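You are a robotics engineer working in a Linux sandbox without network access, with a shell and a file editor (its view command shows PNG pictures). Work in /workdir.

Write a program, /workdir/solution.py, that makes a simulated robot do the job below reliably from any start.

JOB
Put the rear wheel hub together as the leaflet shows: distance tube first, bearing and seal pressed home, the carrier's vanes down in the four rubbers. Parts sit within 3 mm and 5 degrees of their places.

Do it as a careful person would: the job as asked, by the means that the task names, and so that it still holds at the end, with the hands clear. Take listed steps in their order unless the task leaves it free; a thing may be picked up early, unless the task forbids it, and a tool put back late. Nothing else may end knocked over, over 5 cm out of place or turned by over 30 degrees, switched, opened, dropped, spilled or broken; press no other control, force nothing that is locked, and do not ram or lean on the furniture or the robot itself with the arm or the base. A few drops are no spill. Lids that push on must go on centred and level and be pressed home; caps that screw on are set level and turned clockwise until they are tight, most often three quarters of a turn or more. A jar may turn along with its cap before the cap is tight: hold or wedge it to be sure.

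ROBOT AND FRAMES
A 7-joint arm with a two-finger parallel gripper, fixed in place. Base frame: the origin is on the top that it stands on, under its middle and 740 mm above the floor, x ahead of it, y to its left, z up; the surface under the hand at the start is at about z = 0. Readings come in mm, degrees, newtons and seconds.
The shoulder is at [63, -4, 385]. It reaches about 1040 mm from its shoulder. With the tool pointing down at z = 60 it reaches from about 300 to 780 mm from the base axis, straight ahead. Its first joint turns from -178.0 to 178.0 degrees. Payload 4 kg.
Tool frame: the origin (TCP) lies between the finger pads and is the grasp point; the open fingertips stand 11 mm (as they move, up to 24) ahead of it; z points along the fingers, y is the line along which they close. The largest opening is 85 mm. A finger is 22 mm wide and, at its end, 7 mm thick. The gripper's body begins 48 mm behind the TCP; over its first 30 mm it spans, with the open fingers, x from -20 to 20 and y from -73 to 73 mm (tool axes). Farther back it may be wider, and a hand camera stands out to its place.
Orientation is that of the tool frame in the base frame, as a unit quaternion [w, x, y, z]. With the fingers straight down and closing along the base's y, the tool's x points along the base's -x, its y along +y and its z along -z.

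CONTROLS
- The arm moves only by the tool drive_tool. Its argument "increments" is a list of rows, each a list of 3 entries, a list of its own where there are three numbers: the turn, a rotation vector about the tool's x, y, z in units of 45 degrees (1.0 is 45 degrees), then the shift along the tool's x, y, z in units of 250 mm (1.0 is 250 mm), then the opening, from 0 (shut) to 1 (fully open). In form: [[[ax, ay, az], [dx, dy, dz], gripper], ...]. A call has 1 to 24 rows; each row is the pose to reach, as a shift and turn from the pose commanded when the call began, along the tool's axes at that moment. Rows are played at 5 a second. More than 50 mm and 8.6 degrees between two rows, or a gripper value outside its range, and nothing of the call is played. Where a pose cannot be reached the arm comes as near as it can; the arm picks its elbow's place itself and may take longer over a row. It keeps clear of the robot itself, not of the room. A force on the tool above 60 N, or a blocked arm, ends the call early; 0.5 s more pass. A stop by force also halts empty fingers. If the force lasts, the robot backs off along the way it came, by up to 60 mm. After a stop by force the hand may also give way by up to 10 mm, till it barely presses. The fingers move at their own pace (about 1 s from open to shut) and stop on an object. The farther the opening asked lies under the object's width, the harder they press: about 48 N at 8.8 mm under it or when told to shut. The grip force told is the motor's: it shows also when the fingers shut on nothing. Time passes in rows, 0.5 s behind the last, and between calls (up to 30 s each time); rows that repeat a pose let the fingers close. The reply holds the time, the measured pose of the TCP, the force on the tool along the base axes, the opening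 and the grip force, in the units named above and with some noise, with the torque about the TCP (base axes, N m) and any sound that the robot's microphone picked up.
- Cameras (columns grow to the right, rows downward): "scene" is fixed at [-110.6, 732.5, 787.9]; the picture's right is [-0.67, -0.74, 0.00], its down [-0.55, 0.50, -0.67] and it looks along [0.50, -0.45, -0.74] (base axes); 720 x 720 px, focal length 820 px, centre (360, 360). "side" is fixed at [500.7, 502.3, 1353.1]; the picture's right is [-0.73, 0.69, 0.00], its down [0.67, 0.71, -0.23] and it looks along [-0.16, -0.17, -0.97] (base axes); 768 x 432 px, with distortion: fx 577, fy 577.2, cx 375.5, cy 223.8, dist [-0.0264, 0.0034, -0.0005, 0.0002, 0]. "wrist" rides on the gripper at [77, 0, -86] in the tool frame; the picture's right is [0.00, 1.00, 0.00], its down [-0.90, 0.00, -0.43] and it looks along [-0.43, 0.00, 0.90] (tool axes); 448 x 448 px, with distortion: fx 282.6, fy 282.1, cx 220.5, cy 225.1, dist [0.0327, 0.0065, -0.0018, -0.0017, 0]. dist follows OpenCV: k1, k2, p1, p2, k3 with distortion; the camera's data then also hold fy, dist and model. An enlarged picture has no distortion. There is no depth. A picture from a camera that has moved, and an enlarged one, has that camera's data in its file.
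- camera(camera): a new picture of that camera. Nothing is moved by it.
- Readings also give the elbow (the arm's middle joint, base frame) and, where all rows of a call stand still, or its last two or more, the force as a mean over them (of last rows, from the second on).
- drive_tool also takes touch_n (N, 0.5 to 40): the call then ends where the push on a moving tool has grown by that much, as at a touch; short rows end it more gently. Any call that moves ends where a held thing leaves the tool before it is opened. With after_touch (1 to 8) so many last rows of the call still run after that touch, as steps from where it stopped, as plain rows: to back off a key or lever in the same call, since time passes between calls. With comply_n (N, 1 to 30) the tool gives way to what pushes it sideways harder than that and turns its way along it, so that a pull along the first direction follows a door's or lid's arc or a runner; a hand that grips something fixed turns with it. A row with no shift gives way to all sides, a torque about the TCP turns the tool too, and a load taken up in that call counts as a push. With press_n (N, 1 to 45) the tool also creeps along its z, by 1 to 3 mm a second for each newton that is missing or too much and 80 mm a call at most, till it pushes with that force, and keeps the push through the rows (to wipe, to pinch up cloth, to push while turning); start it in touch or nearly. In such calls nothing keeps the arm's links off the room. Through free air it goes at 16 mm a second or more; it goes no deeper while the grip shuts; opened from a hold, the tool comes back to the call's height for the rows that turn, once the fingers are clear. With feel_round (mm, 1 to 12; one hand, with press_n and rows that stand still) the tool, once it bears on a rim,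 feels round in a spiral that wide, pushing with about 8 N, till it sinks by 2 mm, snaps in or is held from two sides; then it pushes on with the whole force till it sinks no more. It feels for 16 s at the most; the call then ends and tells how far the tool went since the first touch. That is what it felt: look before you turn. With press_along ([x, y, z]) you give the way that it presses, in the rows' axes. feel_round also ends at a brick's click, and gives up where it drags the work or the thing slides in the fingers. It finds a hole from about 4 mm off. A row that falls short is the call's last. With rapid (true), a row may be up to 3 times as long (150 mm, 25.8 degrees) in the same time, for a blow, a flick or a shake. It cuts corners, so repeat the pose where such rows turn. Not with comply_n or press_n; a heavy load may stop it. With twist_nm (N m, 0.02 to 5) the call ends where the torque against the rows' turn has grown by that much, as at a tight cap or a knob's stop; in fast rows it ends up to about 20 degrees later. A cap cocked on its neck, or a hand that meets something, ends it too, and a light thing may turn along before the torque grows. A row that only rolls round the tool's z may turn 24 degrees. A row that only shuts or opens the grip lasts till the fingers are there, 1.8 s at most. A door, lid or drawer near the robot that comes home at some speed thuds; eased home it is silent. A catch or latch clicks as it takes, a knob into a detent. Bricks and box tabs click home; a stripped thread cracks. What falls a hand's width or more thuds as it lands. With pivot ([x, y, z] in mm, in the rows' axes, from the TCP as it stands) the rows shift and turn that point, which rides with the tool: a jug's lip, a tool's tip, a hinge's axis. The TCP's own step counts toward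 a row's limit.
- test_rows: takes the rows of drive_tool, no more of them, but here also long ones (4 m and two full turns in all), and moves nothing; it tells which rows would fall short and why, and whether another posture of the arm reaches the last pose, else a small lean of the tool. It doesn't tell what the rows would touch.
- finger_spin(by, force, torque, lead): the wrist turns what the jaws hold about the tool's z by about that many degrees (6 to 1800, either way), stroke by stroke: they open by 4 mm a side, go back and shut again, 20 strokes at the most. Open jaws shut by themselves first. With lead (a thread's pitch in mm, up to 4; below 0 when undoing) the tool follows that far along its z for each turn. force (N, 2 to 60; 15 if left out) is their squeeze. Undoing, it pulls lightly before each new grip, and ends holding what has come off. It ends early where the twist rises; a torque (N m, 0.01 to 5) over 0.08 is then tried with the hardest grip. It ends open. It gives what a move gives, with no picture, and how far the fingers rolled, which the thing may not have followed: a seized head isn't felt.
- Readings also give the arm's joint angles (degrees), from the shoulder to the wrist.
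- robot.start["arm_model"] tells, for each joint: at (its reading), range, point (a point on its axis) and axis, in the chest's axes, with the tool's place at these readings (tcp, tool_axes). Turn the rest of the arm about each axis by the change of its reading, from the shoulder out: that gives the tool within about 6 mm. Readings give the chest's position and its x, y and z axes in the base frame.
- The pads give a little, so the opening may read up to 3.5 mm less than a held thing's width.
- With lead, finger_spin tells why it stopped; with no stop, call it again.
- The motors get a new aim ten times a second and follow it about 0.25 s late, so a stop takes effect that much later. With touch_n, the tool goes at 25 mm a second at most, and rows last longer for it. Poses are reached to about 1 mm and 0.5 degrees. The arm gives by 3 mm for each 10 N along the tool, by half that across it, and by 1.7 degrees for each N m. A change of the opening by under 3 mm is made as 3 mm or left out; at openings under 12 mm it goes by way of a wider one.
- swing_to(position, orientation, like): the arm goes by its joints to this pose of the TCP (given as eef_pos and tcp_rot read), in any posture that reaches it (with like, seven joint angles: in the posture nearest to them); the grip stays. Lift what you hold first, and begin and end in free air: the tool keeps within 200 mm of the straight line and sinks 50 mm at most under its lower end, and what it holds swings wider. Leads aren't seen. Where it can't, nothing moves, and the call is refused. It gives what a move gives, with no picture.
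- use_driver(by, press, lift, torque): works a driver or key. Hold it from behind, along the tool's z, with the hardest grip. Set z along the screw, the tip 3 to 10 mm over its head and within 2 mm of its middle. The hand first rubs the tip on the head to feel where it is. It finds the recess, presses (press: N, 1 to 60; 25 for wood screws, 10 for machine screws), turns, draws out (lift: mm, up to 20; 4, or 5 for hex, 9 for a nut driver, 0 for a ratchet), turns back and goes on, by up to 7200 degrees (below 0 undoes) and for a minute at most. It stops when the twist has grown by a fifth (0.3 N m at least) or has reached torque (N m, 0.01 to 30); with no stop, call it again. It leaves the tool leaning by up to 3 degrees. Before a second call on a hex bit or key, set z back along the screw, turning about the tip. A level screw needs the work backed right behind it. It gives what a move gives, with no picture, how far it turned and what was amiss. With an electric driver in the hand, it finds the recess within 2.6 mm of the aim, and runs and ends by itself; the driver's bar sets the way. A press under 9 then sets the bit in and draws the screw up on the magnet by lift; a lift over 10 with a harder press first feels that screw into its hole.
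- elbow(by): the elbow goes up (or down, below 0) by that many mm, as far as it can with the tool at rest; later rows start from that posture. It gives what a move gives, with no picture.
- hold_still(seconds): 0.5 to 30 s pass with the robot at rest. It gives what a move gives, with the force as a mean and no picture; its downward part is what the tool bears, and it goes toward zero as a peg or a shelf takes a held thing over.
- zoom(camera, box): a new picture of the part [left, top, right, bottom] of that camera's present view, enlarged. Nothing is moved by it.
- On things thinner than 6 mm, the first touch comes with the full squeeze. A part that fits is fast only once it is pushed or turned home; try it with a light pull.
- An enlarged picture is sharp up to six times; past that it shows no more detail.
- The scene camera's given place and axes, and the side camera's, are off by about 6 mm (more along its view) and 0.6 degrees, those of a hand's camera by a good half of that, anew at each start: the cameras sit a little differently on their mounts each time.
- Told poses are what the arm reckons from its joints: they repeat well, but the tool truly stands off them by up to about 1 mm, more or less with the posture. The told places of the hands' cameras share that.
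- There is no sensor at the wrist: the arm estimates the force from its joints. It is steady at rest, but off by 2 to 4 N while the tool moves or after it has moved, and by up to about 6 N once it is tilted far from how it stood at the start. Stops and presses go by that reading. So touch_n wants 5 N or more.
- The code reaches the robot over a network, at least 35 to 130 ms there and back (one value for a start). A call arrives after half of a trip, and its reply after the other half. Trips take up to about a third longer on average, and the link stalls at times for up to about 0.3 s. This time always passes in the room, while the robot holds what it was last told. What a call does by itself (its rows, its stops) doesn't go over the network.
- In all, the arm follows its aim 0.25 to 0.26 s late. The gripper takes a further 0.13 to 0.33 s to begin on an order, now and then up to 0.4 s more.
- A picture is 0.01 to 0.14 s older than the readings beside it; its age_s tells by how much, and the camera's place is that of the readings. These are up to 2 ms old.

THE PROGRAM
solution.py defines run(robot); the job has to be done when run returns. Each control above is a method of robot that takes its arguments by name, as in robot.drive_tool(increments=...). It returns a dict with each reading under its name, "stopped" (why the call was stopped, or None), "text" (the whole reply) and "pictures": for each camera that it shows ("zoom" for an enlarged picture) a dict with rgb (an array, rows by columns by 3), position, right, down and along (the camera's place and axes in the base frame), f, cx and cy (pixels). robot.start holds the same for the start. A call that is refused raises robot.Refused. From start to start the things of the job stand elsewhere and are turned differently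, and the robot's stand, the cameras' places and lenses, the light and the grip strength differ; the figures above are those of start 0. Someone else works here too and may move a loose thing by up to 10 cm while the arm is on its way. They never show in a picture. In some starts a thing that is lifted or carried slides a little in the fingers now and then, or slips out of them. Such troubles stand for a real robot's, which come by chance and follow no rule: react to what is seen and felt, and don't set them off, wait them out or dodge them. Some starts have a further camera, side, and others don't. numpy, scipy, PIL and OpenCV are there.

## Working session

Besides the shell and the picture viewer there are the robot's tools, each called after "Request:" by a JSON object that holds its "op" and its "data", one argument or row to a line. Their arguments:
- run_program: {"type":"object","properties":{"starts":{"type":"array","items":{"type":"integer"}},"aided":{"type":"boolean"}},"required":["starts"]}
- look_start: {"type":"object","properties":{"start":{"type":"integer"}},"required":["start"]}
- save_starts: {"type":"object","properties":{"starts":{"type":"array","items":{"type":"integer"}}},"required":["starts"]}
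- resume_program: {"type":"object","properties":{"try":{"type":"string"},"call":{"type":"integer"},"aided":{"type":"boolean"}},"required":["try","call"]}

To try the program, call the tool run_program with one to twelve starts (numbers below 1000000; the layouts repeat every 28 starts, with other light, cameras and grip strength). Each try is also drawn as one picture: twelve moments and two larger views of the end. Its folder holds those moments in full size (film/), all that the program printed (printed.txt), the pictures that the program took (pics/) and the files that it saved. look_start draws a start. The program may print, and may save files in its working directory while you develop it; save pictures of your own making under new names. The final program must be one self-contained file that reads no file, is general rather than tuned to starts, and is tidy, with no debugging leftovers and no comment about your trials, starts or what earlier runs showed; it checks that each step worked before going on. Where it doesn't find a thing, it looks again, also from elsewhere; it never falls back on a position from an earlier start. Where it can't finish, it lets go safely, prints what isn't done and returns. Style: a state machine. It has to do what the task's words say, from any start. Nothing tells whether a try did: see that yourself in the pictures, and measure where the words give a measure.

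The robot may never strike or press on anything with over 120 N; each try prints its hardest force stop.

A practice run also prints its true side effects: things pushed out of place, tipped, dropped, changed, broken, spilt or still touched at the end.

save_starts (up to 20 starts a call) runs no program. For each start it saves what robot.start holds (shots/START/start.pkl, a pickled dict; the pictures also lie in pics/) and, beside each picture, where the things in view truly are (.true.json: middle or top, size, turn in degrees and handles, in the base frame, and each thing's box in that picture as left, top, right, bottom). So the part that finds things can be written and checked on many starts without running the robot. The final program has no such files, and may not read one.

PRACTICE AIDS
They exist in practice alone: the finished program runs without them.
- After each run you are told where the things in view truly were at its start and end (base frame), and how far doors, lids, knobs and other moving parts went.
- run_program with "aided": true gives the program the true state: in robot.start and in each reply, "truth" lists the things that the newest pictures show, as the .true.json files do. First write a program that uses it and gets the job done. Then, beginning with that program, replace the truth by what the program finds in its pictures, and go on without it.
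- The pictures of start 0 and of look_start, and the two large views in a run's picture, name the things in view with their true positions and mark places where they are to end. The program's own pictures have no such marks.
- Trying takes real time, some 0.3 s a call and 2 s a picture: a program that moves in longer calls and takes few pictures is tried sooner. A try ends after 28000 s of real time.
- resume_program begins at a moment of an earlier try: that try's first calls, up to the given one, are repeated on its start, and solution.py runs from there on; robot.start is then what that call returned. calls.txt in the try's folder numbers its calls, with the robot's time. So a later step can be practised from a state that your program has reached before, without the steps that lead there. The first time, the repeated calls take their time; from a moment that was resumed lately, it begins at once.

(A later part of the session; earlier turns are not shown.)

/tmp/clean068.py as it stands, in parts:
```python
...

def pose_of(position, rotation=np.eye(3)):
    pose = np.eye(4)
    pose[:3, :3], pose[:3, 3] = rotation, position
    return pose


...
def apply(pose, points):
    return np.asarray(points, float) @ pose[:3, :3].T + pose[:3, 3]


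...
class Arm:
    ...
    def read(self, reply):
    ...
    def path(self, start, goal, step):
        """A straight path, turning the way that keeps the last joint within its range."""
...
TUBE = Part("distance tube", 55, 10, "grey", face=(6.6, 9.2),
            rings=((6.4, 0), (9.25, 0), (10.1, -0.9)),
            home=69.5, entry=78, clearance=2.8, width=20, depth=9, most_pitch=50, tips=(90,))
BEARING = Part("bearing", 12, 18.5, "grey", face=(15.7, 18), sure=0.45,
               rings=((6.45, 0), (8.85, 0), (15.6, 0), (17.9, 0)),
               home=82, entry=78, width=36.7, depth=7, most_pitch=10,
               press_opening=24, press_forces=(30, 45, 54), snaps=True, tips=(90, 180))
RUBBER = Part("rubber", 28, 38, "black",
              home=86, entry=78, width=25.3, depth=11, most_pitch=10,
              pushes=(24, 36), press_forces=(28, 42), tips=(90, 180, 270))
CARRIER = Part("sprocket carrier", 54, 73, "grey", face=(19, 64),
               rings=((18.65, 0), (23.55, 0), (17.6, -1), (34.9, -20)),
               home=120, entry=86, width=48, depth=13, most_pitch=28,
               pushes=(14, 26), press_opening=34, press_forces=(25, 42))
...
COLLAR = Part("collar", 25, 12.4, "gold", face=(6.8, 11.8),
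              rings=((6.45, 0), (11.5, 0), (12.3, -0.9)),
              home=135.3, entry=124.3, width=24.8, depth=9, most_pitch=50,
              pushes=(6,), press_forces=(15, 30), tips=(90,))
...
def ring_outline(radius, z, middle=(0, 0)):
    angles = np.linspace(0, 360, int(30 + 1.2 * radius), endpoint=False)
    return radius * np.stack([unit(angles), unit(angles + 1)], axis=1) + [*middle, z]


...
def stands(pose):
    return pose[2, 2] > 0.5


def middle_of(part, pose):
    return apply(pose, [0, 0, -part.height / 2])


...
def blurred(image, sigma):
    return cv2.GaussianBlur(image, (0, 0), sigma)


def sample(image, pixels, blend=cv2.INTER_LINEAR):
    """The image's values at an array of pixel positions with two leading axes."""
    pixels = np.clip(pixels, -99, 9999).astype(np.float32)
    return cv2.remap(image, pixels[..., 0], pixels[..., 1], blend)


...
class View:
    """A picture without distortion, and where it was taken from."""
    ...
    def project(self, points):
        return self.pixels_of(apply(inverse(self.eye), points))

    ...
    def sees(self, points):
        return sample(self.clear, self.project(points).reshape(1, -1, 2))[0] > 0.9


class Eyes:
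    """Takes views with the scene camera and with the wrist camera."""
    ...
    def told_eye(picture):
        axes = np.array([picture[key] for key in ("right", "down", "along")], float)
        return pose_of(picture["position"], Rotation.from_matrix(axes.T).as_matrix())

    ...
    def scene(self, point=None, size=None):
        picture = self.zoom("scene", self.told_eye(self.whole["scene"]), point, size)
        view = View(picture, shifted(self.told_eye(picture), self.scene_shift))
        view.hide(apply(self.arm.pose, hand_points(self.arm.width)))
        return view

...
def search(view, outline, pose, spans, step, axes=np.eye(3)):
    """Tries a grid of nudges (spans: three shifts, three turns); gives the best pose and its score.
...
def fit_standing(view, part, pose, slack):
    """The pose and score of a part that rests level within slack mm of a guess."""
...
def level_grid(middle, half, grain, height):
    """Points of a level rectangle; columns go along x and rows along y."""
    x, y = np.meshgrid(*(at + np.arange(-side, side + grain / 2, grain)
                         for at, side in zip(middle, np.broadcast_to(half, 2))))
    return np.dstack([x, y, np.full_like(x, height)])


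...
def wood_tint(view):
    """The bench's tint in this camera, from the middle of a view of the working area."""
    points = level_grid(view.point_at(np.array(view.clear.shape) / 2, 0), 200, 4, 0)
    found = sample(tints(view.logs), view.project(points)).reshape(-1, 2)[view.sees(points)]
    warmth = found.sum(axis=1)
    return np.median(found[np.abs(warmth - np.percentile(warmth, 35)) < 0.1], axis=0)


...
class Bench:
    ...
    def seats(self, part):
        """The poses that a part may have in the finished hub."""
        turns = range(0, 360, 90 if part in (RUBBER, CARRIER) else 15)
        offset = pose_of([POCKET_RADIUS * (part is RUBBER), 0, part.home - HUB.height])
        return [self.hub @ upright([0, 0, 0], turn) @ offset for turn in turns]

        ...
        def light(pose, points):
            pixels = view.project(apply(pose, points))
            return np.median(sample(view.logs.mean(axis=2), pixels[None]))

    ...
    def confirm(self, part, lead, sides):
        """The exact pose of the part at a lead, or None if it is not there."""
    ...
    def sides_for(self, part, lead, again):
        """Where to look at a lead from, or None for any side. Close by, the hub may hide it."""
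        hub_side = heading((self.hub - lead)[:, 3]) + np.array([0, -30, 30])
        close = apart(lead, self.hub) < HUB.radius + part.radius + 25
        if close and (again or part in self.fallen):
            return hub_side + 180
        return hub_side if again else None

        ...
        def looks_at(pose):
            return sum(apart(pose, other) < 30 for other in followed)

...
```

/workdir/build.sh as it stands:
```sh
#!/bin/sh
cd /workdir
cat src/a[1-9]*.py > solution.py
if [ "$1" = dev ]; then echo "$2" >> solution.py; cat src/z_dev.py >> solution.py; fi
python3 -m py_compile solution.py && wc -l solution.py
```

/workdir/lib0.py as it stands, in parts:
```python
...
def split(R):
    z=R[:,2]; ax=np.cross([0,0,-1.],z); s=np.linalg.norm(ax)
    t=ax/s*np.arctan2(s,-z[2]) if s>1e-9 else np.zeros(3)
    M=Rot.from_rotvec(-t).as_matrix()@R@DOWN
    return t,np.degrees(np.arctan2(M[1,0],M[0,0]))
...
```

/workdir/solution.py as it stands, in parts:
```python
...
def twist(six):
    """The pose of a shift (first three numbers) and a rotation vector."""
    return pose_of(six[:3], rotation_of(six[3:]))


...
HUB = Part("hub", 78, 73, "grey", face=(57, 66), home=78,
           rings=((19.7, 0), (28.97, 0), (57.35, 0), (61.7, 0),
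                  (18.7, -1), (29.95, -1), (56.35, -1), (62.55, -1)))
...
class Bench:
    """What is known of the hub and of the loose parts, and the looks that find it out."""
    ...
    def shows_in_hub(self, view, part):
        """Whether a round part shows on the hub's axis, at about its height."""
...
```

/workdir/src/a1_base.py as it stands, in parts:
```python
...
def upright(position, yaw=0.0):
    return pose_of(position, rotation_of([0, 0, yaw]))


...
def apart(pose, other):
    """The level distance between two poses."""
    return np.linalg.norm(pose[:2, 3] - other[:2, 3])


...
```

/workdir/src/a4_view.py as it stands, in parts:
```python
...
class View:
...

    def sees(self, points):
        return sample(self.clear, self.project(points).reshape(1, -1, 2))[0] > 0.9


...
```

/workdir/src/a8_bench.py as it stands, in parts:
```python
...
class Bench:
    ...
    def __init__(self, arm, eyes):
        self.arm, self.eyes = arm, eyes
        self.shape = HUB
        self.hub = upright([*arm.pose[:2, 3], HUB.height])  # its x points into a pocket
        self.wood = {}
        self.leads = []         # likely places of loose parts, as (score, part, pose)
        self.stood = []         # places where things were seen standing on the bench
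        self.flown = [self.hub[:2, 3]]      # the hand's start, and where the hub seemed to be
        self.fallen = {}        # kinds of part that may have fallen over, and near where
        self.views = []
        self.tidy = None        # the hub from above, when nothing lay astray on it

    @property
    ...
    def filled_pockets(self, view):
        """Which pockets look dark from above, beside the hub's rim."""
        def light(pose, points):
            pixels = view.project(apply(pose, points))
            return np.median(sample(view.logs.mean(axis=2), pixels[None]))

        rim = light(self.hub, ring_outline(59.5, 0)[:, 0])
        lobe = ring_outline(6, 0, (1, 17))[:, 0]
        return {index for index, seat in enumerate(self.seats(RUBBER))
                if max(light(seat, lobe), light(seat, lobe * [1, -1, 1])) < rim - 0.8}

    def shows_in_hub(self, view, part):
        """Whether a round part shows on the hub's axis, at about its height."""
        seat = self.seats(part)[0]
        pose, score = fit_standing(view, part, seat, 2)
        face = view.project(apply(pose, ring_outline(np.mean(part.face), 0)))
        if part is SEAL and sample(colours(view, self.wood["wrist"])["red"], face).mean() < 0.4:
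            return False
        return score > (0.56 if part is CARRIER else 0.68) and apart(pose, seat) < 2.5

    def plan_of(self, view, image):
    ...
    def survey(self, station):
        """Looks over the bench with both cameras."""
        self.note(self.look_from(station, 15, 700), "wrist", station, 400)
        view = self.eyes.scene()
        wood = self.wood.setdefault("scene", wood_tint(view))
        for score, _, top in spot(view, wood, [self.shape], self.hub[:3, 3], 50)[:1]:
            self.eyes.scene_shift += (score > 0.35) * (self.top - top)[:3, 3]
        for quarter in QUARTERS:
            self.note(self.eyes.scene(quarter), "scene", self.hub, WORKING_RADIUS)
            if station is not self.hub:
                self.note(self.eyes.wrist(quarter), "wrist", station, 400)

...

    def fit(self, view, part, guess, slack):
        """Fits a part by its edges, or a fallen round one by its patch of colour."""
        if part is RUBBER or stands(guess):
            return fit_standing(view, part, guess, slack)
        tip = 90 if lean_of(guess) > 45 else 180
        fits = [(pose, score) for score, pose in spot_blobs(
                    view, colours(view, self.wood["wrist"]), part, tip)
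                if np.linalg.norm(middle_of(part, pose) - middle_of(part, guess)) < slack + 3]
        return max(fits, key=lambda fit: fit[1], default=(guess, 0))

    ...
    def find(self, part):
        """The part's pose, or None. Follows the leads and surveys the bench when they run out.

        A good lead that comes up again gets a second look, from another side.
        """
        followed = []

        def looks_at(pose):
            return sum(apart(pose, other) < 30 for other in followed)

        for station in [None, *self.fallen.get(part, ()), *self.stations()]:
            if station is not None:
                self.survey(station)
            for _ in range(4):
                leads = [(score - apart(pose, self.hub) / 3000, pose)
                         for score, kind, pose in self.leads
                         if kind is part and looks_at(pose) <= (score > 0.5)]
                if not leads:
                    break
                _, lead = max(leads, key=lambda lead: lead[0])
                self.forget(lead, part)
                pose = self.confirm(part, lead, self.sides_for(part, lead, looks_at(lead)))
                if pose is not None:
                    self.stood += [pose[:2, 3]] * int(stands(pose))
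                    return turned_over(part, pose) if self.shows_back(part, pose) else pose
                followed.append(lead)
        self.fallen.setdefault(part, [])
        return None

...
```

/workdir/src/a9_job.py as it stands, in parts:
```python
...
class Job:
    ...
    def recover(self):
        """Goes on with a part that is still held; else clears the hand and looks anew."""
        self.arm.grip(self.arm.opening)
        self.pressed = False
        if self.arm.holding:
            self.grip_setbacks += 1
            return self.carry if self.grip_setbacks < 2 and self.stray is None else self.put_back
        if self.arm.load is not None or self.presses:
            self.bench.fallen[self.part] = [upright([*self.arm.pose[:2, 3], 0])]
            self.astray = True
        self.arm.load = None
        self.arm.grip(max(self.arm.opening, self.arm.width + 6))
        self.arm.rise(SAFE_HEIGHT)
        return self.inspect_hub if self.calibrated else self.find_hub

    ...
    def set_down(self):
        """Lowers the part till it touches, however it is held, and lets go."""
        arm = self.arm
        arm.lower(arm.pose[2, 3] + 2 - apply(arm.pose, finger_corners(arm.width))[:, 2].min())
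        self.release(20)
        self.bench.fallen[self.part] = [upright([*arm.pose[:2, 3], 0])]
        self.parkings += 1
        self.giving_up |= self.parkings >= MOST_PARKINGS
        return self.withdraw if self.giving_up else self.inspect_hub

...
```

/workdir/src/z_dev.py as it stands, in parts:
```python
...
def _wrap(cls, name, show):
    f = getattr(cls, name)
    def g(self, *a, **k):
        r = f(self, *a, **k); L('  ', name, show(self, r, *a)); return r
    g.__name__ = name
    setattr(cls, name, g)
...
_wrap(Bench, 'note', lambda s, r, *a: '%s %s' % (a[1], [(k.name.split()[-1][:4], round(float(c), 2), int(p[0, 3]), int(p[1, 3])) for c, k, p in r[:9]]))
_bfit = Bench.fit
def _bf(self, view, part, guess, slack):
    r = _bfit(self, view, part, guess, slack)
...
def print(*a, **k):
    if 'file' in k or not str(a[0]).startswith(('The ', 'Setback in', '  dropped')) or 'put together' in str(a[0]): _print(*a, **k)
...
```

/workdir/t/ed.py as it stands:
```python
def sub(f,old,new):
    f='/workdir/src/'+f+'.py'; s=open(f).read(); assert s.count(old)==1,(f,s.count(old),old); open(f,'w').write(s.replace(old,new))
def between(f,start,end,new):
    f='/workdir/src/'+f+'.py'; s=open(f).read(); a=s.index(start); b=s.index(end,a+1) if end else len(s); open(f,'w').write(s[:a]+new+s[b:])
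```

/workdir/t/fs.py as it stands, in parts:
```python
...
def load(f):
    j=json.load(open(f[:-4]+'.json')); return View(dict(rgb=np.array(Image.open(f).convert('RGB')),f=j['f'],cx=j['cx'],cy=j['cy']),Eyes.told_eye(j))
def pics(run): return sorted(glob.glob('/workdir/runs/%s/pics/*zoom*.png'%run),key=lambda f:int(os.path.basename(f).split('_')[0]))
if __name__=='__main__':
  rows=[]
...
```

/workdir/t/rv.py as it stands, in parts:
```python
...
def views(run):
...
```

```bash
cd /workdir && cat > t/seat.py <<'E'
import glob, pickle, re, cv2, numpy as np, os
exec(open('/tmp/clean068.py').read())
from PIL import Image
rows=[]
for log in sorted(glob.glob('runs/0[3-6]*/log.txt')):
    d=os.path.dirname(log)
    if not os.path.exists(d+'/views.pkl'): continue
    V={v['n']:v for v in pickle.load(open(d+'/views.pkl','rb'))}
    pics=sorted(p for p in glob.glob(d+'/pics/*.png') if not os.path.basename(p).startswith('000'))
    L=open(log).read().split('\n')
    for a,b in zip(L,L[1:]):
        m=re.search(r'shows_in_hub (bearing|distance tube) (True|False)',b)
        if m and 'fit_standing' in a:
            v=V[int(a.split()[-1][1:])]
            if v['pic']-1>=len(pics): continue
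            rgb=np.array(Image.open(pics[v['pic']-1]).convert('RGB'))
            view=View(dict(rgb=rgb,f=v['f'],cx=v['c'][0]+.5,cy=v['c'][1]+.5),v['eye'],v['tool'])
            pose=v['pose'].copy(); pose[2,3]=82
            li=lambda r:np.median(sample(view.logs.mean(axis=2),view.project(apply(pose,ring_outline(r,0)))))
            s=fit_standing(view,BEARING,pose,2)[1]
            rows.append((m.group(1)[:4],m.group(2),round(float(s),2),round(float(li(24)-li(12.2)),2),round(float(li(24)-li(14)),2),d[5:]))
for k in ('bear','dist'):
  for t in ('True','False'):
    R=[r for r in rows if r[0]==k and r[1]==t]
    if R:
        A=np.array([r[2:5] for r in R]); print(k,t,len(R),'min',A.min(0),'med',np.median(A,0),'max',A.max(0))
print([r for r in rows if r[0]=='bear' and r[1]=='True' and (r[2]<0.85 or r[3]<0.8)])
E
python3 t/seat.py
```

```text
bear True 88 min [ 0.03 -0.17 -0.16] med [0.93  0.23  1.245] max [0.97 0.59 1.72]
bear False 17 min [ 0.04 -0.04 -0.01] med [0.62 0.01 0.01] max [0.68 0.06 0.05]
dist True 93 min [ 0.   -0.05 -0.01] med [0.64 0.01 0.01] max [0.72 0.11 0.09]
dist False 7 min [ 0.02 -0.    0.  ] med [0.38 0.04 0.02] max [0.47 0.05 0.04]
[('bear', 'True', 0.92, 0.36, 1.47, '036_start119'), ('bear', 'True', 0.96, 0.04, 1.16, '036_start120'), ('bear', 'True', 0.89, 0.21, 1.01, '036_start121'), ('bear', 'True', 0.92, 0.15, 1.1, '036_start122'), ('bear', 'True', 0.94, 0.17, 1.53, '036_start123'), ('bear', 'True', 0.88, 0.32, 1.15, '036_start124'), ('bear', 'True', 0.95, 0.14, 1.13, '041_start140'), ('bear', 'True', 0.93, 0.09, 1.1, '041_start141'), ('bear', 'True', 0.95, 0.21, 1.39, '041_start142'), ('bear', 'True', 0.92, 0.2, 1.26, '041_start143'), ('bear', 'True', 0.03, 0.07, 0.09, '041_start144'), ('bear', 'True', 0.95, -0.01, 1.17, '041_start152'), ('bear',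 'True', 0.95, 0.33, 1.58, '042_start145'), ('bear', 'True', 0.05, -0.17, -0.16, '042_start146'), ('bear', 'True', 0.96, 0.34, 1.49, '042_start147'), ('bear', 'True', 0.9, 0.29, 1.17, '042_start148'), ('bear', 'True', 0.87, 0.32, 1.05, '042_start149'), ('bear', 'True', 0.05, 0.28, 0.01, '042_start150'), ('bear', 'True', 0.96, 0.1, 1.19, '043_start168'), ('bear', 'True', 0.94, 0.16, 1.12, '043_start169'), ('bear', 'True', 0.93, 0.28, 1.31, '043_start170'), ('bear', 'True', 0.95, 0.19, 1.29, '043_start171'), ('bear', 'True', 0.91, 0.27, 1.14, '043_start172'), ('bear', 'True', 0.96, 0.35, 1.58, '043_start173'), ('bear', 'True', 0.92, 0.28, 1.25, '043_start174'), ('bear', 'True', 0.96, 0.39, 1.5, '043_start175'), ('bear', 'True', 0.9, 0.32, 1.21, '043_start176'), ('bear', 'True', 0.77, 0.21, 0.93, '043_start177'), ('bear', 'True', 0.92, 0.18, 1.1, '043_start178'), ('bear', 'True', 0.04, -0.03, 0.03, '043_start179'), ('bear', 'True', 0.93, 0.45, 1.43, '047_start42'), ('bear', 'True', 0.93, 0.16, 1.09, '047_start44'), ('bear', 'True', 0.96, 0.14, 1.41, '047_start45'), ('bear', 'True', 0.92, 0.36, 1.21, '047_start47'), ('bear', 'True', 0.97, 0.3, 1.54, '047_start49'), ('bear', 'True', 0.96, 0.28, 1.52, '047_start50'), ('bear', 'True', 0.93, 0.39, 1.43, '048_start42'), ('bear', 'True', 0.96, 0.25, 1.44, '048_start50'), ('bear', 'True', 0.71, 0.48, 1.72, '048_start70'), ('bear', 'True', 0.92, 0.38, 1.43, '048_start71'), ('bear', 'True', 0.9, 0.24, 1.17, '048_start72'), ('bear', 'True', 0.89, 0.37, 1.53, '048_start73'), ('bear', 'True', 0.96, 0.04, 1.21, '048_start74'), ('bear', 'True', 0.95, 0.17, 1.4, '048_start75'), ('bear', 'True', 0.86, 0.1, 1.08, '048_start76'), ('bear', 'True', 0.95, 0.38, 1.52, '048_start77'), ('bear', 'True', 0.97, 0.25, 1.52, '048_start78'), ('bear', 'True',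 0.88, 0.32, 1.34, '048_start79'), ('bear', 'True', 0.95, 0.1, 1.11, '049_start196'), ('bear', 'True', 0.86, 0.3, 1.09, '049_start197'), ('bear', 'True', 0.92, 0.22, 1.31, '049_start199'), ('bear', 'True', 0.95, 0.04, 1.1, '049_start200'), ('bear', 'True', 0.96, 0.43, 1.57, '049_start201'), ('bear', 'True', 0.93, 0.24, 1.27, '049_start202'), ('bear', 'True', 0.95, 0.35, 1.5, '049_start80'), ('bear', 'True', 0.96, 0.08, 1.47, '049_start81'), ('bear', 'True', 0.94, 0.04, 1.12, '049_start82'), ('bear', 'True', 0.95, 0.1, 1.22, '049_start83'), ('bear', 'True', 0.91, 0.35, 1.48, '049_start99'), ('bear', 'True', 0.94, 0.08, 1.04, '050_start1'), ('bear', 'True', 0.95, 0.12, 1.17, '050_start2'), ('bear', 'True', 0.95, 0.14, 1.12, '051_start0'), ('bear', 'True', 0.94, 0.26, 1.27, '051_start3'), ('bear', 'True', 0.93, 0.13, 1.12, '051_start4'), ('bear', 'True', 0.89, 0.25, 1.21, '051_start6'), ('bear', 'True', 0.94, 0.05, 1.08, '052_start1'), ('bear', 'True', 0.89, 0.33, 1.43, '052_start19'), ('bear', 'True', 0.96, 0.29, 1.5, '052_start2'), ('bear', 'True', 0.93, 0.09, 1.12, '052_start26'), ('bear', 'True', 0.88, 0.42, 1.17, '053_start103'), ('bear', 'True', 0.88, 0.29, 1.24, '053_start198'), ('bear', 'True', 0.96, 0.3, 1.52, '053_start203'), ('bear', 'True', 0.95, 0.01, 1.2, '053_start204'), ('bear', 'True', 0.93, 0.16, 1.15, '053_start205'), ('bear', 'True', 0.95, 0.12, 1.23, '053_start206'), ('bear', 'True', 0.96, 0.35, 1.61, '053_start207'), ('bear', 'True', 0.95, 0.14, 1.2, '053_start208'), ('bear', 'True', 0.95, 0.12, 1.22, '053_start209'), ('bear', 'True', 0.7, 0.59, 1.57, '053_start98'), ('bear', 'True', 0.88, 0.3, 1.39, '062_start19'), ('bear', 'True', 0.96, 0.17, 1.34, '062_start213'), ('bear', 'True', 0.95, 0.14, 1.22, '062_start215'), ('bear', 'True', 0.91, 0.35, 1.46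, '062_start217'), ('bear', 'True', 0.96, 0.1, 1.32, '062_start219'), ('bear', 'True', 0.83, 0.35, 1.26, '062_start28'), ('bear', 'True', 0.9, 0.3, 1.32, '062_start47'), ('bear', 'True', 0.93, 0.18, 1.39, '062_start75'), ('bear', 'True', 0.96, 0.02, 1.26, '069_start223')]
```

```bash
cd /workdir && for p in "distance tube" "dust seal" collar "sprocket carrier"; do echo -n "$p: "; grep -h -B1 "shows_in_hub $p" runs/0[4-6]*/log.txt | grep -v "^--" | grep -A1 "fit_standing $p" | grep -v "^--" | paste - - | sed -E 's/.* s([0-9.]+) err.*shows_in_hub [a-z ]+ (True|False).*/\2 \1/' | sort | uniq -c | awk '{printf "%s:%s×%s ", substr($2,1,1),$3,$1}' | cut -c1-260; echo; done
cat > t/chg.py <<'E'
import glob, json, os, re, sys
exec(open('/tmp/clean068.py').read())
from PIL import Image
def scenes(d):
    out=[]
    s0=json.load(open(d+'/pics/000_scene.json'))
    for f in sorted(glob.glob(d+'/pics/*_zoom.json'),key=lambda f:int(os.path.basename(f).split('_')[0])):
        j=json.load(open(f))
        if np.allclose(j['position'],s0['position'],atol=1):
            j['rgb']=np.array(Image.open(f[:-4]+'png').convert('RGB'))
            if not out or abs(j['f']-out[0][1].focal)<1: out.append((os.path.basename(f),View(j,Eyes.told_eye(j))))
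    return out
def change(a,b,p):
    pts=level_grid(p,30,1.5,12)
    c=sample(blurred(b.logs-a.logs,1.0),b.project(pts))
    return np.abs(c-np.median(c,axis=(0,1))).max()
if __name__=='__main__':
    S=scenes('runs/068_start223'); print([s[0] for s in S], S[0][1].rgb.shape)
    for n,v in S[1:]:
        print(n,{k:round(float(change(S[0][1],v,p)),2) for k,p in dict(bearing=(682,232),was=(674,476),shoe1=(83,-265),shoe2=(117,-228),shoe3=(153,-195),nut=(81,-138),sleeve=(39,-322),rub=(289,-192),rub2=(412,-136),seal=(807,324),wood=(700,0)).items()})
E
python3 t/chg.py
```

```text
distance tube: F:0.41×1 F:0.43×2 F:0.48×1 F:0.52×1 F:0.58×1 F:0.60×1 T:0.85×2 T:0.86×4 T:0.87×5 T:0.88×10 T:0.89×11 T:0.90×11 T:0.91×15 T:0.92×13 T:0.93×11 T:0.94×4 T:0.95×1 

dust seal: 5:fit_standing×1 F:0.62×1 F:0.65×1 F:0.66×1 F:0.67×1 F:0.68×1 F:0.69×3 F:0.70×5 F:0.71×6 F:0.72×2 F:0.73×4 F:0.74×3 F:0.75×2 F:0.76×13 F:0.77×7 F:0.78×2 T:0.72×1 T:0.73×1 T:0.74×3 T:0.75×1 T:0.76×1 T:0.77×6 T:0.78×2 T:0.79×2 T:0.80×2 T:0.81×4 T:0.82×5 T:0.83×9

collar: 1:fit_standing×1 1:fit_standing×1 1:fit_standing×1 F:0.68×1 F:0.70×2 F:0.74×1 F:0.75×2 F:0.76×2 F:0.77×1 F:0.78×1 F:0.80×3 F:0.95×4 F:0.96×6 F:0.97×2 T:0.76×1 T:0.77×1 T:0.78×2 T:0.79×1 T:0.84×2 T:0.85×2 T:0.89×1 T:0.91×3 T:0.92×5 T:0.93×9 T:0.94×17 T:0.95×15 

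sprocket carrier: F:0.19×2 F:0.20×1 F:0.21×5 F:0.22×1 T:0.68×1 T:0.70×2 T:0.72×2 T:0.73×2 T:0.74×4 T:0.75×6 T:0.76×5 T:0.77×2 T:0.78×5 T:0.79×4 T:0.80×6 T:0.81×1 T:0.82×4 T:0.83×6 T:0.84×4 T:0.85×2 T:0.86×4 T:0.87×5 T:0.88×3 T:0.90×1 

['004_zoom.json', '039_zoom.json', '163_zoom.json'] (720, 720, 3)
039_zoom.json {'bearing': 0.08, 'was': 0.19, 'shoe1': 1.98, 'shoe2': 1.82, 'shoe3': 2.05, 'nut': 2.06, 'sleeve': 1.87, 'rub': 0.27, 'rub2': 0.28, 'seal': 0.22, 'wood': 0.21}
163_zoom.json {'bearing': 1.38, 'was': 1.53, 'shoe1': 1.97, 'shoe2': 1.81, 'shoe3': 2.04, 'nut': 2.07, 'sleeve': 1.74, 'rub': 0.38, 'rub2': 0.28, 'seal': 0.21, 'wood': 0.16}
```

```bash
cd /workdir && grep -B1 "shows_in_hub collar" runs/0[4-6]*/log.txt | grep -v "^--" | grep -A1 "fit_standing collar" | grep -v "^--" | paste - - | sed -E 's/^runs.([0-9a-z_]+).log.txt-.* s([0-9.]+) err (\[[^]]*\])?.*shows_in_hub [a-z ]+ (True|False) tint ([0-9.]+).*/\1 \2 \3 \4 \5/' | awk '$2<0.86 || /False/' | cut -c1-150 | head -50; grep -l "do not feel" runs/0[4-6]*/log.txt runs/0[4-6]*/printed.txt | head -20
```

```text
041_start144 0.75 [-39.1 -43.5  13.8] False 0.00
041_start144 0.74 [346.9 -85.5 110.8] False 0.00
runs/041_start144/log.txt-1438.5    fit_standing collar [ 427.9 -271.1  135.3] y8.1 l0.0 moved [0.9 0.1 0. ] s0.73  f148	runs/041_start144/log.txt:143
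runs/041_start144/log.txt-1520.7    fit_standing collar [ 426.9 -271.7  135.3] y8.1 l0.0 moved [ 0.  -0.8  0. ] s0.75  f151	runs/041_start144/log.txt:
runs/041_start144/log.txt-1616.0    fit_standing collar [ 427.  -271.5  135.3] y8.1 l0.0 moved [ 0.1 -0.7  0. ] s0.73  f154	runs/041_start144/log.txt:
042_start145 0.80 [   9.9 -225.   110.8] False 0.00
042_start145 0.95 [-0.5  0.6 -0.2] False 0.00
042_start145 0.95 [-0.3  0.7 -0.2] False 0.00
042_start145 0.95 [-0.4  0.9 -0.2] False 0.00
042_start145 0.95 [-0.3  0.7 -0.2] False 0.00
042_start146 0.80 [-36.   90.1 110.8] False 0.00
042_start146 0.77 [-148.9  -42.9  110.8] False 0.00
042_start146 0.96 [-0.3  0.2 -0.2] False 0.10
042_start146 0.96 [-0.   0.4 -0.2] False 0.00
042_start146 0.97 [-0.1  0.2 -0.2] False 0.00
042_start146 0.96 [-0.3  0.2 -0.2] False 0.16
042_start147 0.68 [-43.6 -13.2  12.8] False 0.00
042_start147 0.70 [-43.6 -11.4  12.8] False 0.00
042_start147 0.70 [-44.5 -13.1  12.8] False 0.00
042_start150 0.78 [ 37.7 -50.9  13.8] False 0.00
042_start150 0.80 [-180.1  111.3  110.8] False 0.00
042_start150 0.96 [-0.2 -0.2 -0.2] False 0.00
042_start150 0.96 [-0.3 -0.1 -0.2] False 0.00
042_start150 0.97 [-0.2 -0.2 -0.2] False 0.00
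042_start150 0.96 [-0.4 -0.2 -0.2] False 0.00
043_start171 0.84 [ 424.8 -120.3  110.8] True 0.00
043_start171 0.84 [ 424.5 -120.3  110.8] True 0.00
043_start171 0.85 [ 383.6 -154.1  110.8] True 0.00
043_start171 0.85 [ 383.7 -154.4  110.8] True 0.00
043_start177 0.78 [316.4  38.2 109.8] True 0.00
043_start177 0.77 [316.   37.6 109.8] True 0.00
043_start179 0.75 [-163.8  931.6  850.8] False 0.00
043_start179 0.76 [-163.7  930.7  850.8] True 0.00
043_start179 0.76 [-163.7  931.9  850.8] False 0.00
043_start179 0.76 [-163.7  931.5  850.8] False 0.00
049_start81 0.78 [-145.3  -51.1  109.8] True 0.00
049_start81 0.79 [-145.9  -53.7  109.8] True 0.00
runs/043_start171/log.txt
runs/043_start177/log.txt
runs/043_start179/log.txt
runs/049_start81/log.txt
runs/045_start23/printed.txt
runs/045_start27/printed.txt
runs/046_start45/printed.txt
runs/068_start223/printed.txt
```

```bash
cd /workdir && cat > t/chg2.py <<'E'
import pickle,sys
sys.argv=['x']; src=open('t/chg.py').read().split("if __name__")[0]; exec(src)
same,diff={}, {}
for d in sorted(glob.glob('runs/0[4-6]*_start*')):
    if not os.path.exists(d+'/views.pkl') or not os.path.exists(d+'/pics/000_scene.json'): continue
    try: S=scenes(d)
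    except Exception as e: continue
    S=[s for s in S if abs(s[1].focal-S[0][1].focal)<1]
    if len(S)<3: continue
    def truth(n):
        f=d+'/pics/'+n[:-5]+'.true.json'
        return json.load(open(f)) if os.path.exists(f) else None
    print(d,[s[0] for s in S],truth(S[0][0]) is not None); break
E
python3 t/chg2.py; ls runs/062_start213/pics | head -12
```

```text
runs/041_start140 ['004_zoom.json', '032_zoom.json', '449_zoom.json', '460_zoom.json', '468_zoom.json', '481_zoom.json', '492_zoom.json', '503_zoom.json', '525_zoom.json', '537_zoom.json', '544_zoom.json', '555_zoom.json', '568_zoom.json', '579_zoom.json', '599_zoom.json', '610_zoom.json', '617_zoom.json', '628_zoom.json', '640_zoom.json', '651_zoom.json'] False
000_scene.json
000_scene.png
000_side.json
000_side.png
000_wrist.json
000_wrist.png
001_scene.json
001_scene.png
002_wrist.json
002_wrist.png
004_zoom.json
004_zoom.png
```

```bash
cd /workdir && cat > t/chg2.py <<'E'
import pickle,sys,collections
src=open('t/chg.py').read().split("if __name__")[0]; exec(src)
same,diff=collections.defaultdict(list),collections.defaultdict(list)
OURS=('tube','bearing','seal','collar')
for d in sorted(glob.glob('runs/0[3-6]*_start*')):
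    if not os.path.exists(d+'/views.pkl') or not os.path.exists(d+'/pics/000_scene.json'): continue
    try: S=scenes(d)
    except Exception as e: continue
    if len(S)<3: continue
    pics=sorted((os.path.basename(p)[:-3]+'json' for p in glob.glob(d+'/pics/*_zoom.png')),key=lambda f:int(f.split('_')[0]))
    V=pickle.load(open(d+'/views.pkl','rb'))
    first={}
    for v in V:
        for t in v['truth']: first.setdefault(t['name'] if t['name'].split()[-1] in OURS else (t['name'],tuple(np.round(t['centre'][:2],-1))),t)
    for n,view in S[2:]:
        k=pics.index(n)+3
        now={}
        for v in V:
            if v['pic']<=k:
                for t in v['truth']: now[t['name']]=t
        for key,t in first.items():
            p=t['centre']; name=t['name'].split()[-1]
            if not (view.sees(level_grid(p,30,30,12)).all()): continue
            c=min(change(s[1],view,p) for s in S[:2])
            if name in OURS:
                if key in now and now[key]['centre'][2]>35 and p[2]<35: diff[name].append(c)
            elif name not in ('hub','carrier','rubber','leaflet'): same[name].append(c)
for lab,D in (('same',same),('diff',diff)):
    for k,v in D.items(): print(lab,k,len(v),np.round(np.percentile(v,[0,5,25,50,75,95,100]),2))
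E
python3 t/chg2.py
```

```text
same shoe 814 [0.01 0.02 0.03 0.05 0.07 1.24 2.81]
same nut 267 [0.04 0.05 0.07 0.11 0.19 1.31 2.76]
same plate 222 [0.05 0.06 0.09 0.12 0.2  1.85 2.22]
same sleeve 209 [0.01 0.02 0.03 0.07 0.11 1.24 2.5 ]
diff tube 634 [0.37 0.43 0.6  1.58 1.85 2.3  2.41]
diff bearing 567 [0.83 0.95 1.   1.16 1.5  1.88 2.5 ]
diff seal 313 [1.35 1.37 1.71 1.85 1.9  2.06 2.08]
diff collar 120 [2.27 2.29 2.31 2.53 2.63 2.72 2.73]
```

```bash
cd /workdir && cp -r src src_bak11 && python3 - <<'E'
exec(open('/workdir/t/ed.py').read())
sub('a4_view','''    def sees(self, points):
''','''    def light_on(self, points):
        return np.median(sample(self.logs.mean(axis=2), self.project(points).reshape(1, -1, 2)))

    def sees(self, points):
''')
sub('a8_bench','''        def light(pose, points):
            pixels = view.project(apply(pose, points))
            return np.median(sample(view.logs.mean(axis=2), pixels[None]))

        rim = light(self.hub, ring_outline(59.5, 0)[:, 0])
        lobe = ring_outline(6, 0, (1, 17))[:, 0]
        return {index for index, seat in enumerate(self.seats(RUBBER))
                if max(light(seat, lobe), light(seat, lobe * [1, -1, 1])) < rim - 0.8}
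''','''        rim = view.light_on(apply(self.hub, ring_outline(59.5, 0)))
        lobes = [ring_outline(6, 0, (1, side)) for side in (-17, 17)]
        return {index for index, seat in enumerate(self.seats(RUBBER))
                if max(view.light_on(apply(seat, lobe)) for lobe in lobes) < rim - 0.8}
''')
sub('a8_bench','''        """Whether a round part shows on the hub's axis, at about its height."""
''','''        """Whether a round part shows on the hub's axis, at about its height.

        An empty seat has rings too, so the seal has to be red and the bearing's race dark.
        """
''')
sub('a8_bench','''        return score > (0.56 if part is CARRIER else 0.68) and apart(pose, seat) < 2.5
''','''        race, boss = (view.light_on(apply(pose, ring_outline(radius, 0))) for radius in (14, 24))
        if part is BEARING and race > boss - 0.5:
            return False
        return score > (0.68 if part in (TUBE, COLLAR) else 0.56) and apart(pose, seat) < 2.5
''')
sub('a8_bench','''        self.views = []
        self.tidy''','''        self.views = []
        self.first_scenes = [eyes.scene()]  # from before any part is touched
        self.tidy''')
sub('a8_bench','''        wood = self.wood.setdefault("scene", wood_tint(view))
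''','''        self.first_scenes = [*self.first_scenes, view][:2]
        wood = self.wood.setdefault("scene", wood_tint(view))
''')
sub('a8_bench','''    def fit(self, view, part, guess, slack):
''','''    def note_fall(self, part):
        """Notes where a part left the hand. Unless it has twins, its other leads were false."""
        self.fallen[part] = [upright([*self.arm.pose[:2, 3], 0]), *self.fallen.get(part, ())][:3]
        self.leads = [lead for lead in self.leads if lead[1] is not part or part is RUBBER]

    def is_foreign(self, part, lead):
        """Whether what looks like a fallen part, far from the work, was there from the start."""
        if stands(lead) or any(apart(lead, near) < 200 for near in (self.hub, *self.fallen[part])):
            return False
        view, points = self.eyes.scene(), level_grid(middle_of(part, lead), 30, 1.5, 12)
        changes = [sample(blurred(view.logs - first.logs, 1), view.project(points))
                   for first in self.first_scenes]
        return view.sees(points).all() and any(
            np.abs(change - np.median(change, axis=(0, 1))).max() < 0.3 for change in changes)

    def fit(self, view, part, guess, slack):
''')
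sub('a8_bench','''                pose = self.confirm(part, lead, self.sides_for(part, lead, looks_at(lead)))
''','''                sides = self.sides_for(part, lead, looks_at(lead))
                pose = None if self.is_foreign(part, lead) else self.confirm(part, lead, sides)
''')
sub('a9_job','''            self.bench.fallen[self.part] = [upright([*self.arm.pose[:2, 3], 0])]
''','''            self.bench.note_fall(self.part)
''')
sub('a9_job','''        self.bench.fallen[self.part] = [upright([*arm.pose[:2, 3], 0])]
''','''        self.bench.note_fall(self.part)
''')
E
grep -n "def apart" -A4 src/a1_base.py; grep -n "def apply" -A4 src/a1_base.py; grep -n "fallen" src/a*.py | cut -c1-140; sed -n '/^def choose_parking/,/^def choose_h/p' src/a7_plan.py
```

```text
73:def apart(pose, other):
74-    """The level distance between two poses."""
75-    return np.linalg.norm(pose[:2, 3] - other[:2, 3])
76-
77-
49:def apply(pose, points):
50-    return np.asarray(points, float) @ pose[:3, :3].T + pose[:3, 3]
51-
52-
53-def shifted(pose, shift):
src/a3_parts.py:22:    tips: tuple = ()        # the turns about its y axis in which it can lie when fallen
src/a3_parts.py:143:    """Sets of bodies that may show in a fallen part's colour; bare steel mirrors the bench."""
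src/a6_find.py:144:def spot(view, wood, parts, middle, half, fallen=()):
src/a6_find.py:148:    in fallen are also looked for in the ways that they can lie.
src/a6_find.py:159:        crowded = part is RUBBER and part in fallen
src/a6_find.py:163:        found += [(score, part, pose) for tip in part.tips * (part in fallen)
src/a8_bench.py:23:        self.fallen = {}        # kinds of part that may have fallen over, and near where
src/a8_bench.py:191:        found = spot(view, self.wood[camera], SPOTTING_ORDER, middle[:3, 3], half, self.fallen)
src/a8_bench.py:220:        self.fallen[part] = [upright([*self.arm.pose[:2, 3], 0]), *self.fallen.get(part, ())][:3]
src/a8_bench.py:224:        """Whether what looks like a fallen part, far from the work, was there from the start."""
src/a8_bench.py:225:        if stands(lead) or any(apart(lead, near) < 200 for near in (self.hub, *self.fallen[part])):
src/a8_bench.py:234:        """Fits a part by its edges, or a fallen round one by its patch of colour."""
src/a8_bench.py:261:            if score > part.sure and stands(pose) and not (part is RUBBER and part in self.fallen):
src/a8_bench.py:264:        return self.confirm_fallen(part, lead, fits) if fits and part in self.fallen else None
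src/a8_bench.py:266:    def confirm_fallen(self, part, lead, fits):
src/a8_bench.py:295:        if close and (again or part in self.fallen):
src/a8_bench.py:309:        for station in [None, *self.fallen.get(part, ()), *self.stations()]:
src/a8_bench.py:326:        self.fallen.setdefault(part, [])
src/a8_bench.py:337:        """The free room round a part that has just been found; a fallen one needs more."""
def choose_parking(arm, space, part, grasp, held, places):
    """The pose in which a held part is easiest to set down and to take anew, or None."""
    best, least = None, np.inf
    for (place, room), yaw in itertools.product(places, range(0, 360, 20)):
        tool = pose_of([0, 0, 0], pointing_down(yaw, grasp.pitch + grasp.tipping))
        tool = shifted(tool, to_rest(part, tool @ held, place))
        pose, cost = tool @ held, max(55 - room, 0) / 12
        if cost < least:
            cost += effort(arm, space, tool, grasp.opening, least - cost)
        if cost < least and tips_needed(part, pose):
            cost += min(effort(arm, space, again.tool(part, pose), again.opening, least - cost)
                        for again in grasps_of(part, pose) if again.tipping)
        elif cost < least:
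            cost += 2 * arm.strain(pose_of([*place[:2], 20], pointing_down(heading(place))))
        if cost < least:
            fingers = apply(tool, finger_corners(grasp.width))[:, 2].min()
            best, least = raised(pose, max(1.5 - fingers, 0)), cost
    return best


def choose_height(arm, space, part, held, goal, most):
```

```bash
cd /workdir && python3 - <<'E'
exec(open('/workdir/t/ed.py').read())
sub('a8_bench','''        if stands(lead) or any(apart(lead, near) < 200 for near in (self.hub, *self.fallen[part])):
            return False
''','''        likely_places = self.hub, *self.fallen.get(part, ())
        if stands(lead) or any(apart(lead, place) < 200 for place in likely_places):
            return False
''')
s=open('src/z_dev.py').read()
s=s.replace("_bfit = Bench.fit\n","_wrap(Bench, 'is_foreign', lambda s, r, p, l: '%s %s up %s' % (r, l[:2, 3], l[2, 2]))\n_bfit = Bench.fit\n")
open('src/z_dev.py','w').write(s)
E
./build.sh && cp solution.py /tmp/clean070.py && awk 'length>100{print FILENAME": "FNR}' src/a*.py; python3 /tmp/unused.py
cat > t/x.py <<'E'
import types
src=open('t/chg.py').read().split("if __name__")[0].replace('clean068','clean070'); exec(src)
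S=dict(scenes('runs/068_start223'))
b=Bench.__new__(Bench); b.hub=upright([482,148,78]); b.fallen={BEARING:[upright([400,0,0])]}
b.first_scenes=[S['004_zoom.json'],S['039_zoom.json']]; b.eyes=types.SimpleNamespace(scene=lambda:S['163_zoom.json'])
for k,p in dict(bearing=(682,232),shoe1=(83,-265),shoe2=(117,-228),shoe3=(153,-195),nut=(81,-138),sleeve=(39,-322)).items():
    print(k,b.is_foreign(BEARING,upright([*p,18])@twist([0,0,0,0,90,0])))
for n in (151,196):
    j=json.load(open(f'runs/068_start223/pics/{n}_zoom.json')); j['rgb']=np.array(Image.open(f'runs/068_start223/pics/{n}_zoom.png').convert('RGB'))
    v=View(j,Eyes.told_eye(j)); b.hub=fit_standing(v,HUB,upright([482,148,78]),8)[0]; print(n,b.shows_in_hub(v,BEARING),b.shows_in_hub(v,TUBE))
E
python3 t/x.py; ./build.sh dev "DROPS={'bearing':[35,35],'tube':[35],'seal':[35],'collar':[35],'rubber':[35]}"
```

```text
1961 solution.py
unused ['__init__', '_']
undefined ['trouble']
bearing False
shoe1 True
shoe2 True
shoe3 True
nut True
sleeve True
151 False True
196 False True
2206 solution.py
```

Request:
{"op": "run_program", "data": {
  "starts": [223,224,70,213],
  "aided": true
}}

```text
start 223: the program ran to its end; ended at 1258 s after 816 calls; force stops 0; side effects: none; picture: runs/070_start223/film.png
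truly, at the start (base frame, mm): rear wheel hub middle [482.0, 148.0, 39.0], turned 44.0 degrees; long distance tube middle [627.0, 154.0, 28.0], turned 72.0 degrees; sprocket carrier middle [570.0, 355.0, 27.0], turned -40.0 degrees; gold axle collar middle [401.0, 266.0, 13.0], turned -38.0 degrees; black damper rubber middle [324.0, 184.0, 14.0], turned -9.0 degrees; black damper rubber middle [592.0, 76.0, 14.0], turned 93.0 degrees; black damper rubber middle [412.0, -136.0, 14.0], turned 105.0 degrees; black damper rubber middle [289.0, -192.0, 14.0], turned 150.0 degrees; wheel bearing middle [674.0, 476.0, 6.0], turned -90.0 degrees; brown dust seal middle [807.0, 324.0, 5.0], turned 102.0 degrees
truly, at the end (base frame, mm): rear wheel hub middle [482.0, 148.0, 39.0], turned 44.0 degrees; long distance tube middle [482.0, 148.0, 42.0], turned 163.0 degrees; sprocket carrier middle [482.0, 148.0, 93.0], turned -45.0 degrees; gold axle collar middle [482.0, 148.0, 123.0], turned -121.0 degrees; black damper rubber middle [511.0, 120.0, 72.0], turned -45.0 degrees; black damper rubber middle [454.0, 177.0, 72.0], turned 134.0 degrees; black damper rubber middle [511.0, 177.0, 72.0], turned 43.0 degrees; black damper rubber middle [454.0, 120.0, 72.0], turned -135.0 degrees; wheel bearing middle [482.0, 148.0, 76.0], turned -75.0 degrees; brown dust seal middle [482.0, 148.0, 120.0], turned 100.0 degrees; leaflet middle [314.0, 415.0, 133.0], turned 39.0 degrees
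The hub is put together.
clock 1258 calls 814 pics 225 real 1197

start 224: the program ran to its end; ended at 1723 s after 1201 calls; force stops 0; side effects: none; picture: runs/070_start224/film.png
truly, at the start (base frame, mm): rear wheel hub middle [299.0, 231.0, 39.0], turned -96.0 degrees; long distance tube middle [144.0, 176.0, 28.0], turned 48.0 degrees; sprocket carrier middle [112.0, 306.0, 27.0], turned 6.0 degrees; gold axle collar middle [577.0, 142.0, 13.0], turned -50.0 degrees; black damper rubber middle [367.0, 379.0, 14.0], turned -15.0 degrees; black damper rubber middle [294.0, 82.0, 14.0], turned 77.0 degrees; black damper rubber middle [492.0, 261.0, 14.0], turned -90.0 degrees; black damper rubber middle [549.0, 347.0, 14.0], turned 28.0 degrees; wheel bearing middle [432.0, 354.0, 6.0], turned 5.0 degrees; brown dust seal middle [259.0, 386.0, 5.0], turned -133.0 degrees; leaflet middle [360.0, -87.0, 133.0], turned -180.0 degrees; white guide shoe middle [830.0, 246.0, 9.0], turned -90.0 degrees; black flange nut middle [840.0, 155.0, 7.0], turned 180.0 degrees; white guide shoe middle [880.0, 246.0, 9.0], turned -90.0 degrees
truly, at the end (base frame, mm): rear wheel hub middle [299.0, 231.0, 39.0], turned -96.0 degrees; long distance tube middle [299.0, 231.0, 42.0], turned -138.0 degrees; sprocket carrier middle [299.0, 231.0, 93.0], turned -6.0 degrees; gold axle collar middle [299.0, 231.0, 123.0], turned 71.0 degrees; black damper rubber middle [295.0, 191.0, 72.0], turned -96.0 degrees; black damper rubber middle [259.0, 236.0, 72.0], turned 173.0 degrees; black damper rubber middle [339.0, 227.0, 72.0], turned -5.0 degrees; black damper rubber middle [304.0, 271.0, 72.0], turned 83.0 degrees; wheel bearing middle [299.0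, 231.0, 76.0], turned -14.0 degrees; brown dust seal middle [299.0, 231.0, 120.0], turned -157.0 degrees; leaflet middle [360.0, -87.0, 133.0], turned -180.0 degrees
The hub is put together.
clock 1723 calls 1201 pics 284 real 1555

start 70: the program ran to its end; ended at 698 s after 483 calls; force stops 0; side effects: hub ball on the floor; picture: runs/070_start70/film.png
truly, at the start (base frame, mm): rear wheel hub middle [402.0, -166.0, 39.0], turned 172.0 degrees; long distance tube middle [548.0, -184.0, 28.0], turned 69.0 degrees; sprocket carrier middle [223.0, -173.0, 27.0], turned -176.0 degrees; gold axle collar middle [621.0, -19.0, 13.0], turned -155.0 degrees; black damper rubber middle [540.0, 24.0, 14.0], turned -105.0 degrees; black damper rubber middle [699.0, 22.0, 14.0], turned -92.0 degrees; black damper rubber middle [700.0, -161.0, 14.0], turned 115.0 degrees; black damper rubber middle [568.0, -116.0, 14.0], turned -132.0 degrees; wheel bearing middle [354.0, 38.0, 6.0], turned -10.0 degrees; brown dust seal middle [248.0, 34.0, 5.0], turned -15.0 degrees
truly, at the end (base frame, mm): rear wheel hub middle [402.0, -166.0, 39.0], turned 172.0 degrees; long distance tube middle [403.0, -165.0, 42.0], turned 59.0 degrees; sprocket carrier middle [223.0, -173.0, 27.0], turned -176.0 degrees; gold axle collar middle [621.0, -19.0, 13.0], turned -155.0 degrees; black damper rubber middle [540.0, 24.0, 14.0], turned -105.0 degrees; black damper rubber middle [699.0, 22.0, 14.0], turned -92.0 degrees; black damper rubber middle [700.0, -161.0, 14.0], turned 115.0 degrees; black damper rubber middle [568.0, -116.0, 14.0], turned -132.0 degrees; wheel bearing middle [431.0, 671.0, -734.0], turned 4.0 degrees; brown dust seal middle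 [248.0, 34.0, 5.0], turned -15.0 degrees; leaflet middle [412.0, -437.0, 133.0], turned -178.0 degrees
Not done: bearing, rubber, rubber, rubber, rubber, sprocket carrier, dust seal, collar.
clock 698 calls 482 pics 275 real 742

start 213: the program ran to its end; ended at 1450 s after 1065 calls; force stops 0; side effects: hub collar on the floor; picture: runs/070_start213/film.png
truly, at the start (base frame, mm): rear wheel hub middle [435.0, 189.0, 39.0], turned 47.0 degrees; long distance tube middle [358.0, -24.0, 28.0], turned 136.0 degrees; sprocket carrier middle [612.0, 392.0, 27.0], turned 147.0 degrees; gold axle collar middle [518.0, -19.0, 13.0], turned -114.0 degrees; black damper rubber middle [293.0, 137.0, 14.0], turned 60.0 degrees; black damper rubber middle [324.0, 48.0, 14.0], turned -38.0 degrees; black damper rubber middle [579.0, 116.0, 14.0], turned -169.0 degrees; black damper rubber middle [419.0, 15.0, 14.0], turned -84.0 degrees; wheel bearing middle [510.0, 74.0, 6.0], turned -50.0 degrees; brown dust seal middle [679.0, 207.0, 5.0], turned 106.0 degrees; white guide shoe middle [117.0, -230.0, 9.0], turned 135.0 degrees; white guide shoe middle [82.0, -266.0, 9.0], turned 135.0 degrees
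truly, at the end (base frame, mm): rear wheel hub middle [435.0, 189.0, 39.0], turned 47.0 degrees; long distance tube middle [435.0, 189.0, 42.0], turned 169.0 degrees; sprocket carrier middle [435.0, 189.0, 93.0], turned 136.0 degrees; gold axle collar middle [1089.0, -636.0, -728.0], turned -132.0 degrees; black damper rubber middle [463.0, 219.0, 72.0], turned 47.0 degrees; black damper rubber middle [465.0, 162.0, 72.0], turned -44.0 degrees; black damper rubber middle [406.0, 217.0, 72.0], turned 137.0 degrees; black damper rubber middle [408.0, 160.0, 72.0], turned -133.0 degrees; wheel bearing middle [435.0, 189.0, 76.0], turned 43.0 degrees; brown dust seal middle [435.0, 189.0, 120.0], turned -87.0 degrees
Not done: collar.
clock 1450 calls 1064 pics 484 real 1571
```

```bash
cd /workdir && cp /tmp/clean070.py solution.py; for d in runs/070_start*; do echo == $d; grep "SETBACK\|is_foreign True\|is_foreign False.*up -\?0\.\|shows_in_hub\|Traceback" $d/log.txt | cut -c1-110 | awk '{$1=$1};1' | tr '\n' '|'; echo; done
```

```text
== runs/070_start213
164.3 shows_in_hub distance tube True tint 1.00|202.9 shows_in_hub bearing False tint 1.00|254.2 shows_in_hub bearing False tint 1.00|336.1 shows_in_hub bearing True tint 1.00|438.9 is_foreign False [324.3 46.6] up 0.9999999999999999|694.3 shows_in_hub sprocket carrier True tint 1.00|732.1 shows_in_hub dust seal False tint 0.00|784.6 !! SETBACK it is not in the fingers|794.2 shows_in_hub dust seal False tint 0.00|988.7 shows_in_hub dust seal True tint 1.00|1025.9 shows_in_hub collar True tint 0.00|1032.3 !! SETBACK the fingers do not feel it in its seat|1040.4 shows_in_hub collar True tint 0.00|1163.2 shows_in_hub collar True tint 0.00|1169.7 !! SETBACK the fingers do not feel it in its seat|1176.0 shows_in_hub collar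 True tint 0.00|1308.4 shows_in_hub collar True tint 0.00|1316.3 !! SETBACK the fingers do not feel it in its seat|1324.3 shows_in_hub collar True tint 0.00|
== runs/070_start223
87.1 shows_in_hub distance tube False tint 1.00|139.1 !! SETBACK it is not in the fingers|147.0 shows_in_hub distance tube False tint 1.00|272.9 shows_in_hub distance tube True tint 1.00|355.9 shows_in_hub bearing False tint 1.00|467.5 shows_in_hub bearing True tint 1.00|834.8 shows_in_hub sprocket carrier True tint 0.99|881.2 is_foreign False [682. 223.1] up 0.9999999999999999|976.6 shows_in_hub dust seal True tint 1.00|1013.1 shows_in_hub collar True tint 0.00|1019.8 !! SETBACK the fingers do not feel it in its seat|1026.2 shows_in_hub collar True tint 0.00|1258.1 shows_in_hub collar True tint 0.00|
== runs/070_start224
98.0 shows_in_hub distance tube False tint 1.00|209.2 !! SETBACK it does not meet the bench where it should|219.1 !! SETBACK it does not meet the bench where it should|251.5 is_foreign True [ 64.5 455.8] up 2.2204460492503136e-16|351.1 !! SETBACK it does not meet the bench where it should|360.8 !! SETBACK it does not meet the bench where it should|547.7 is_foreign False [473.7 130.6] up 0.9999999999999998|603.5 shows_in_hub distance tube True tint 1.00|643.1 shows_in_hub bearing False tint 1.00|697.9 shows_in_hub bearing False tint 1.00|786.6 shows_in_hub bearing True tint 1.00|888.5 !! SETBACK the arm fell short of a pose|894.2 !! SETBACK the arm fell short of a pose|986.5 is_foreign False [292.8 77. ] up 0.9999999999999999|1115.8 is_foreign False [523.9 354.9] up -0.9999999999999999|1253.5 is_foreign False [548.7 355.3] up 0.9999999999999999|1395.6 shows_in_hub sprocket carrier True tint 1.00|1463.7 shows_in_hub dust seal True tint 1.00|1500.5 !! SETBACK the arm fell short of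 a pose|1510.0 shows_in_hub collar True tint 0.00|1516.4 !! SETBACK the fingers do not feel it in its seat|1528.3 shows_in_hub collar True tint 0.00|1722.8 shows_in_hub collar True tint 0.00|
== runs/070_start70
85.2 shows_in_hub distance tube False tint 0.81|273.0 shows_in_hub distance tube True tint 1.00|362.8 shows_in_hub bearing False tint 1.00|459.8 shows_in_hub bearing False tint 1.00|578.4 shows_in_hub bearing False tint 1.00|
```

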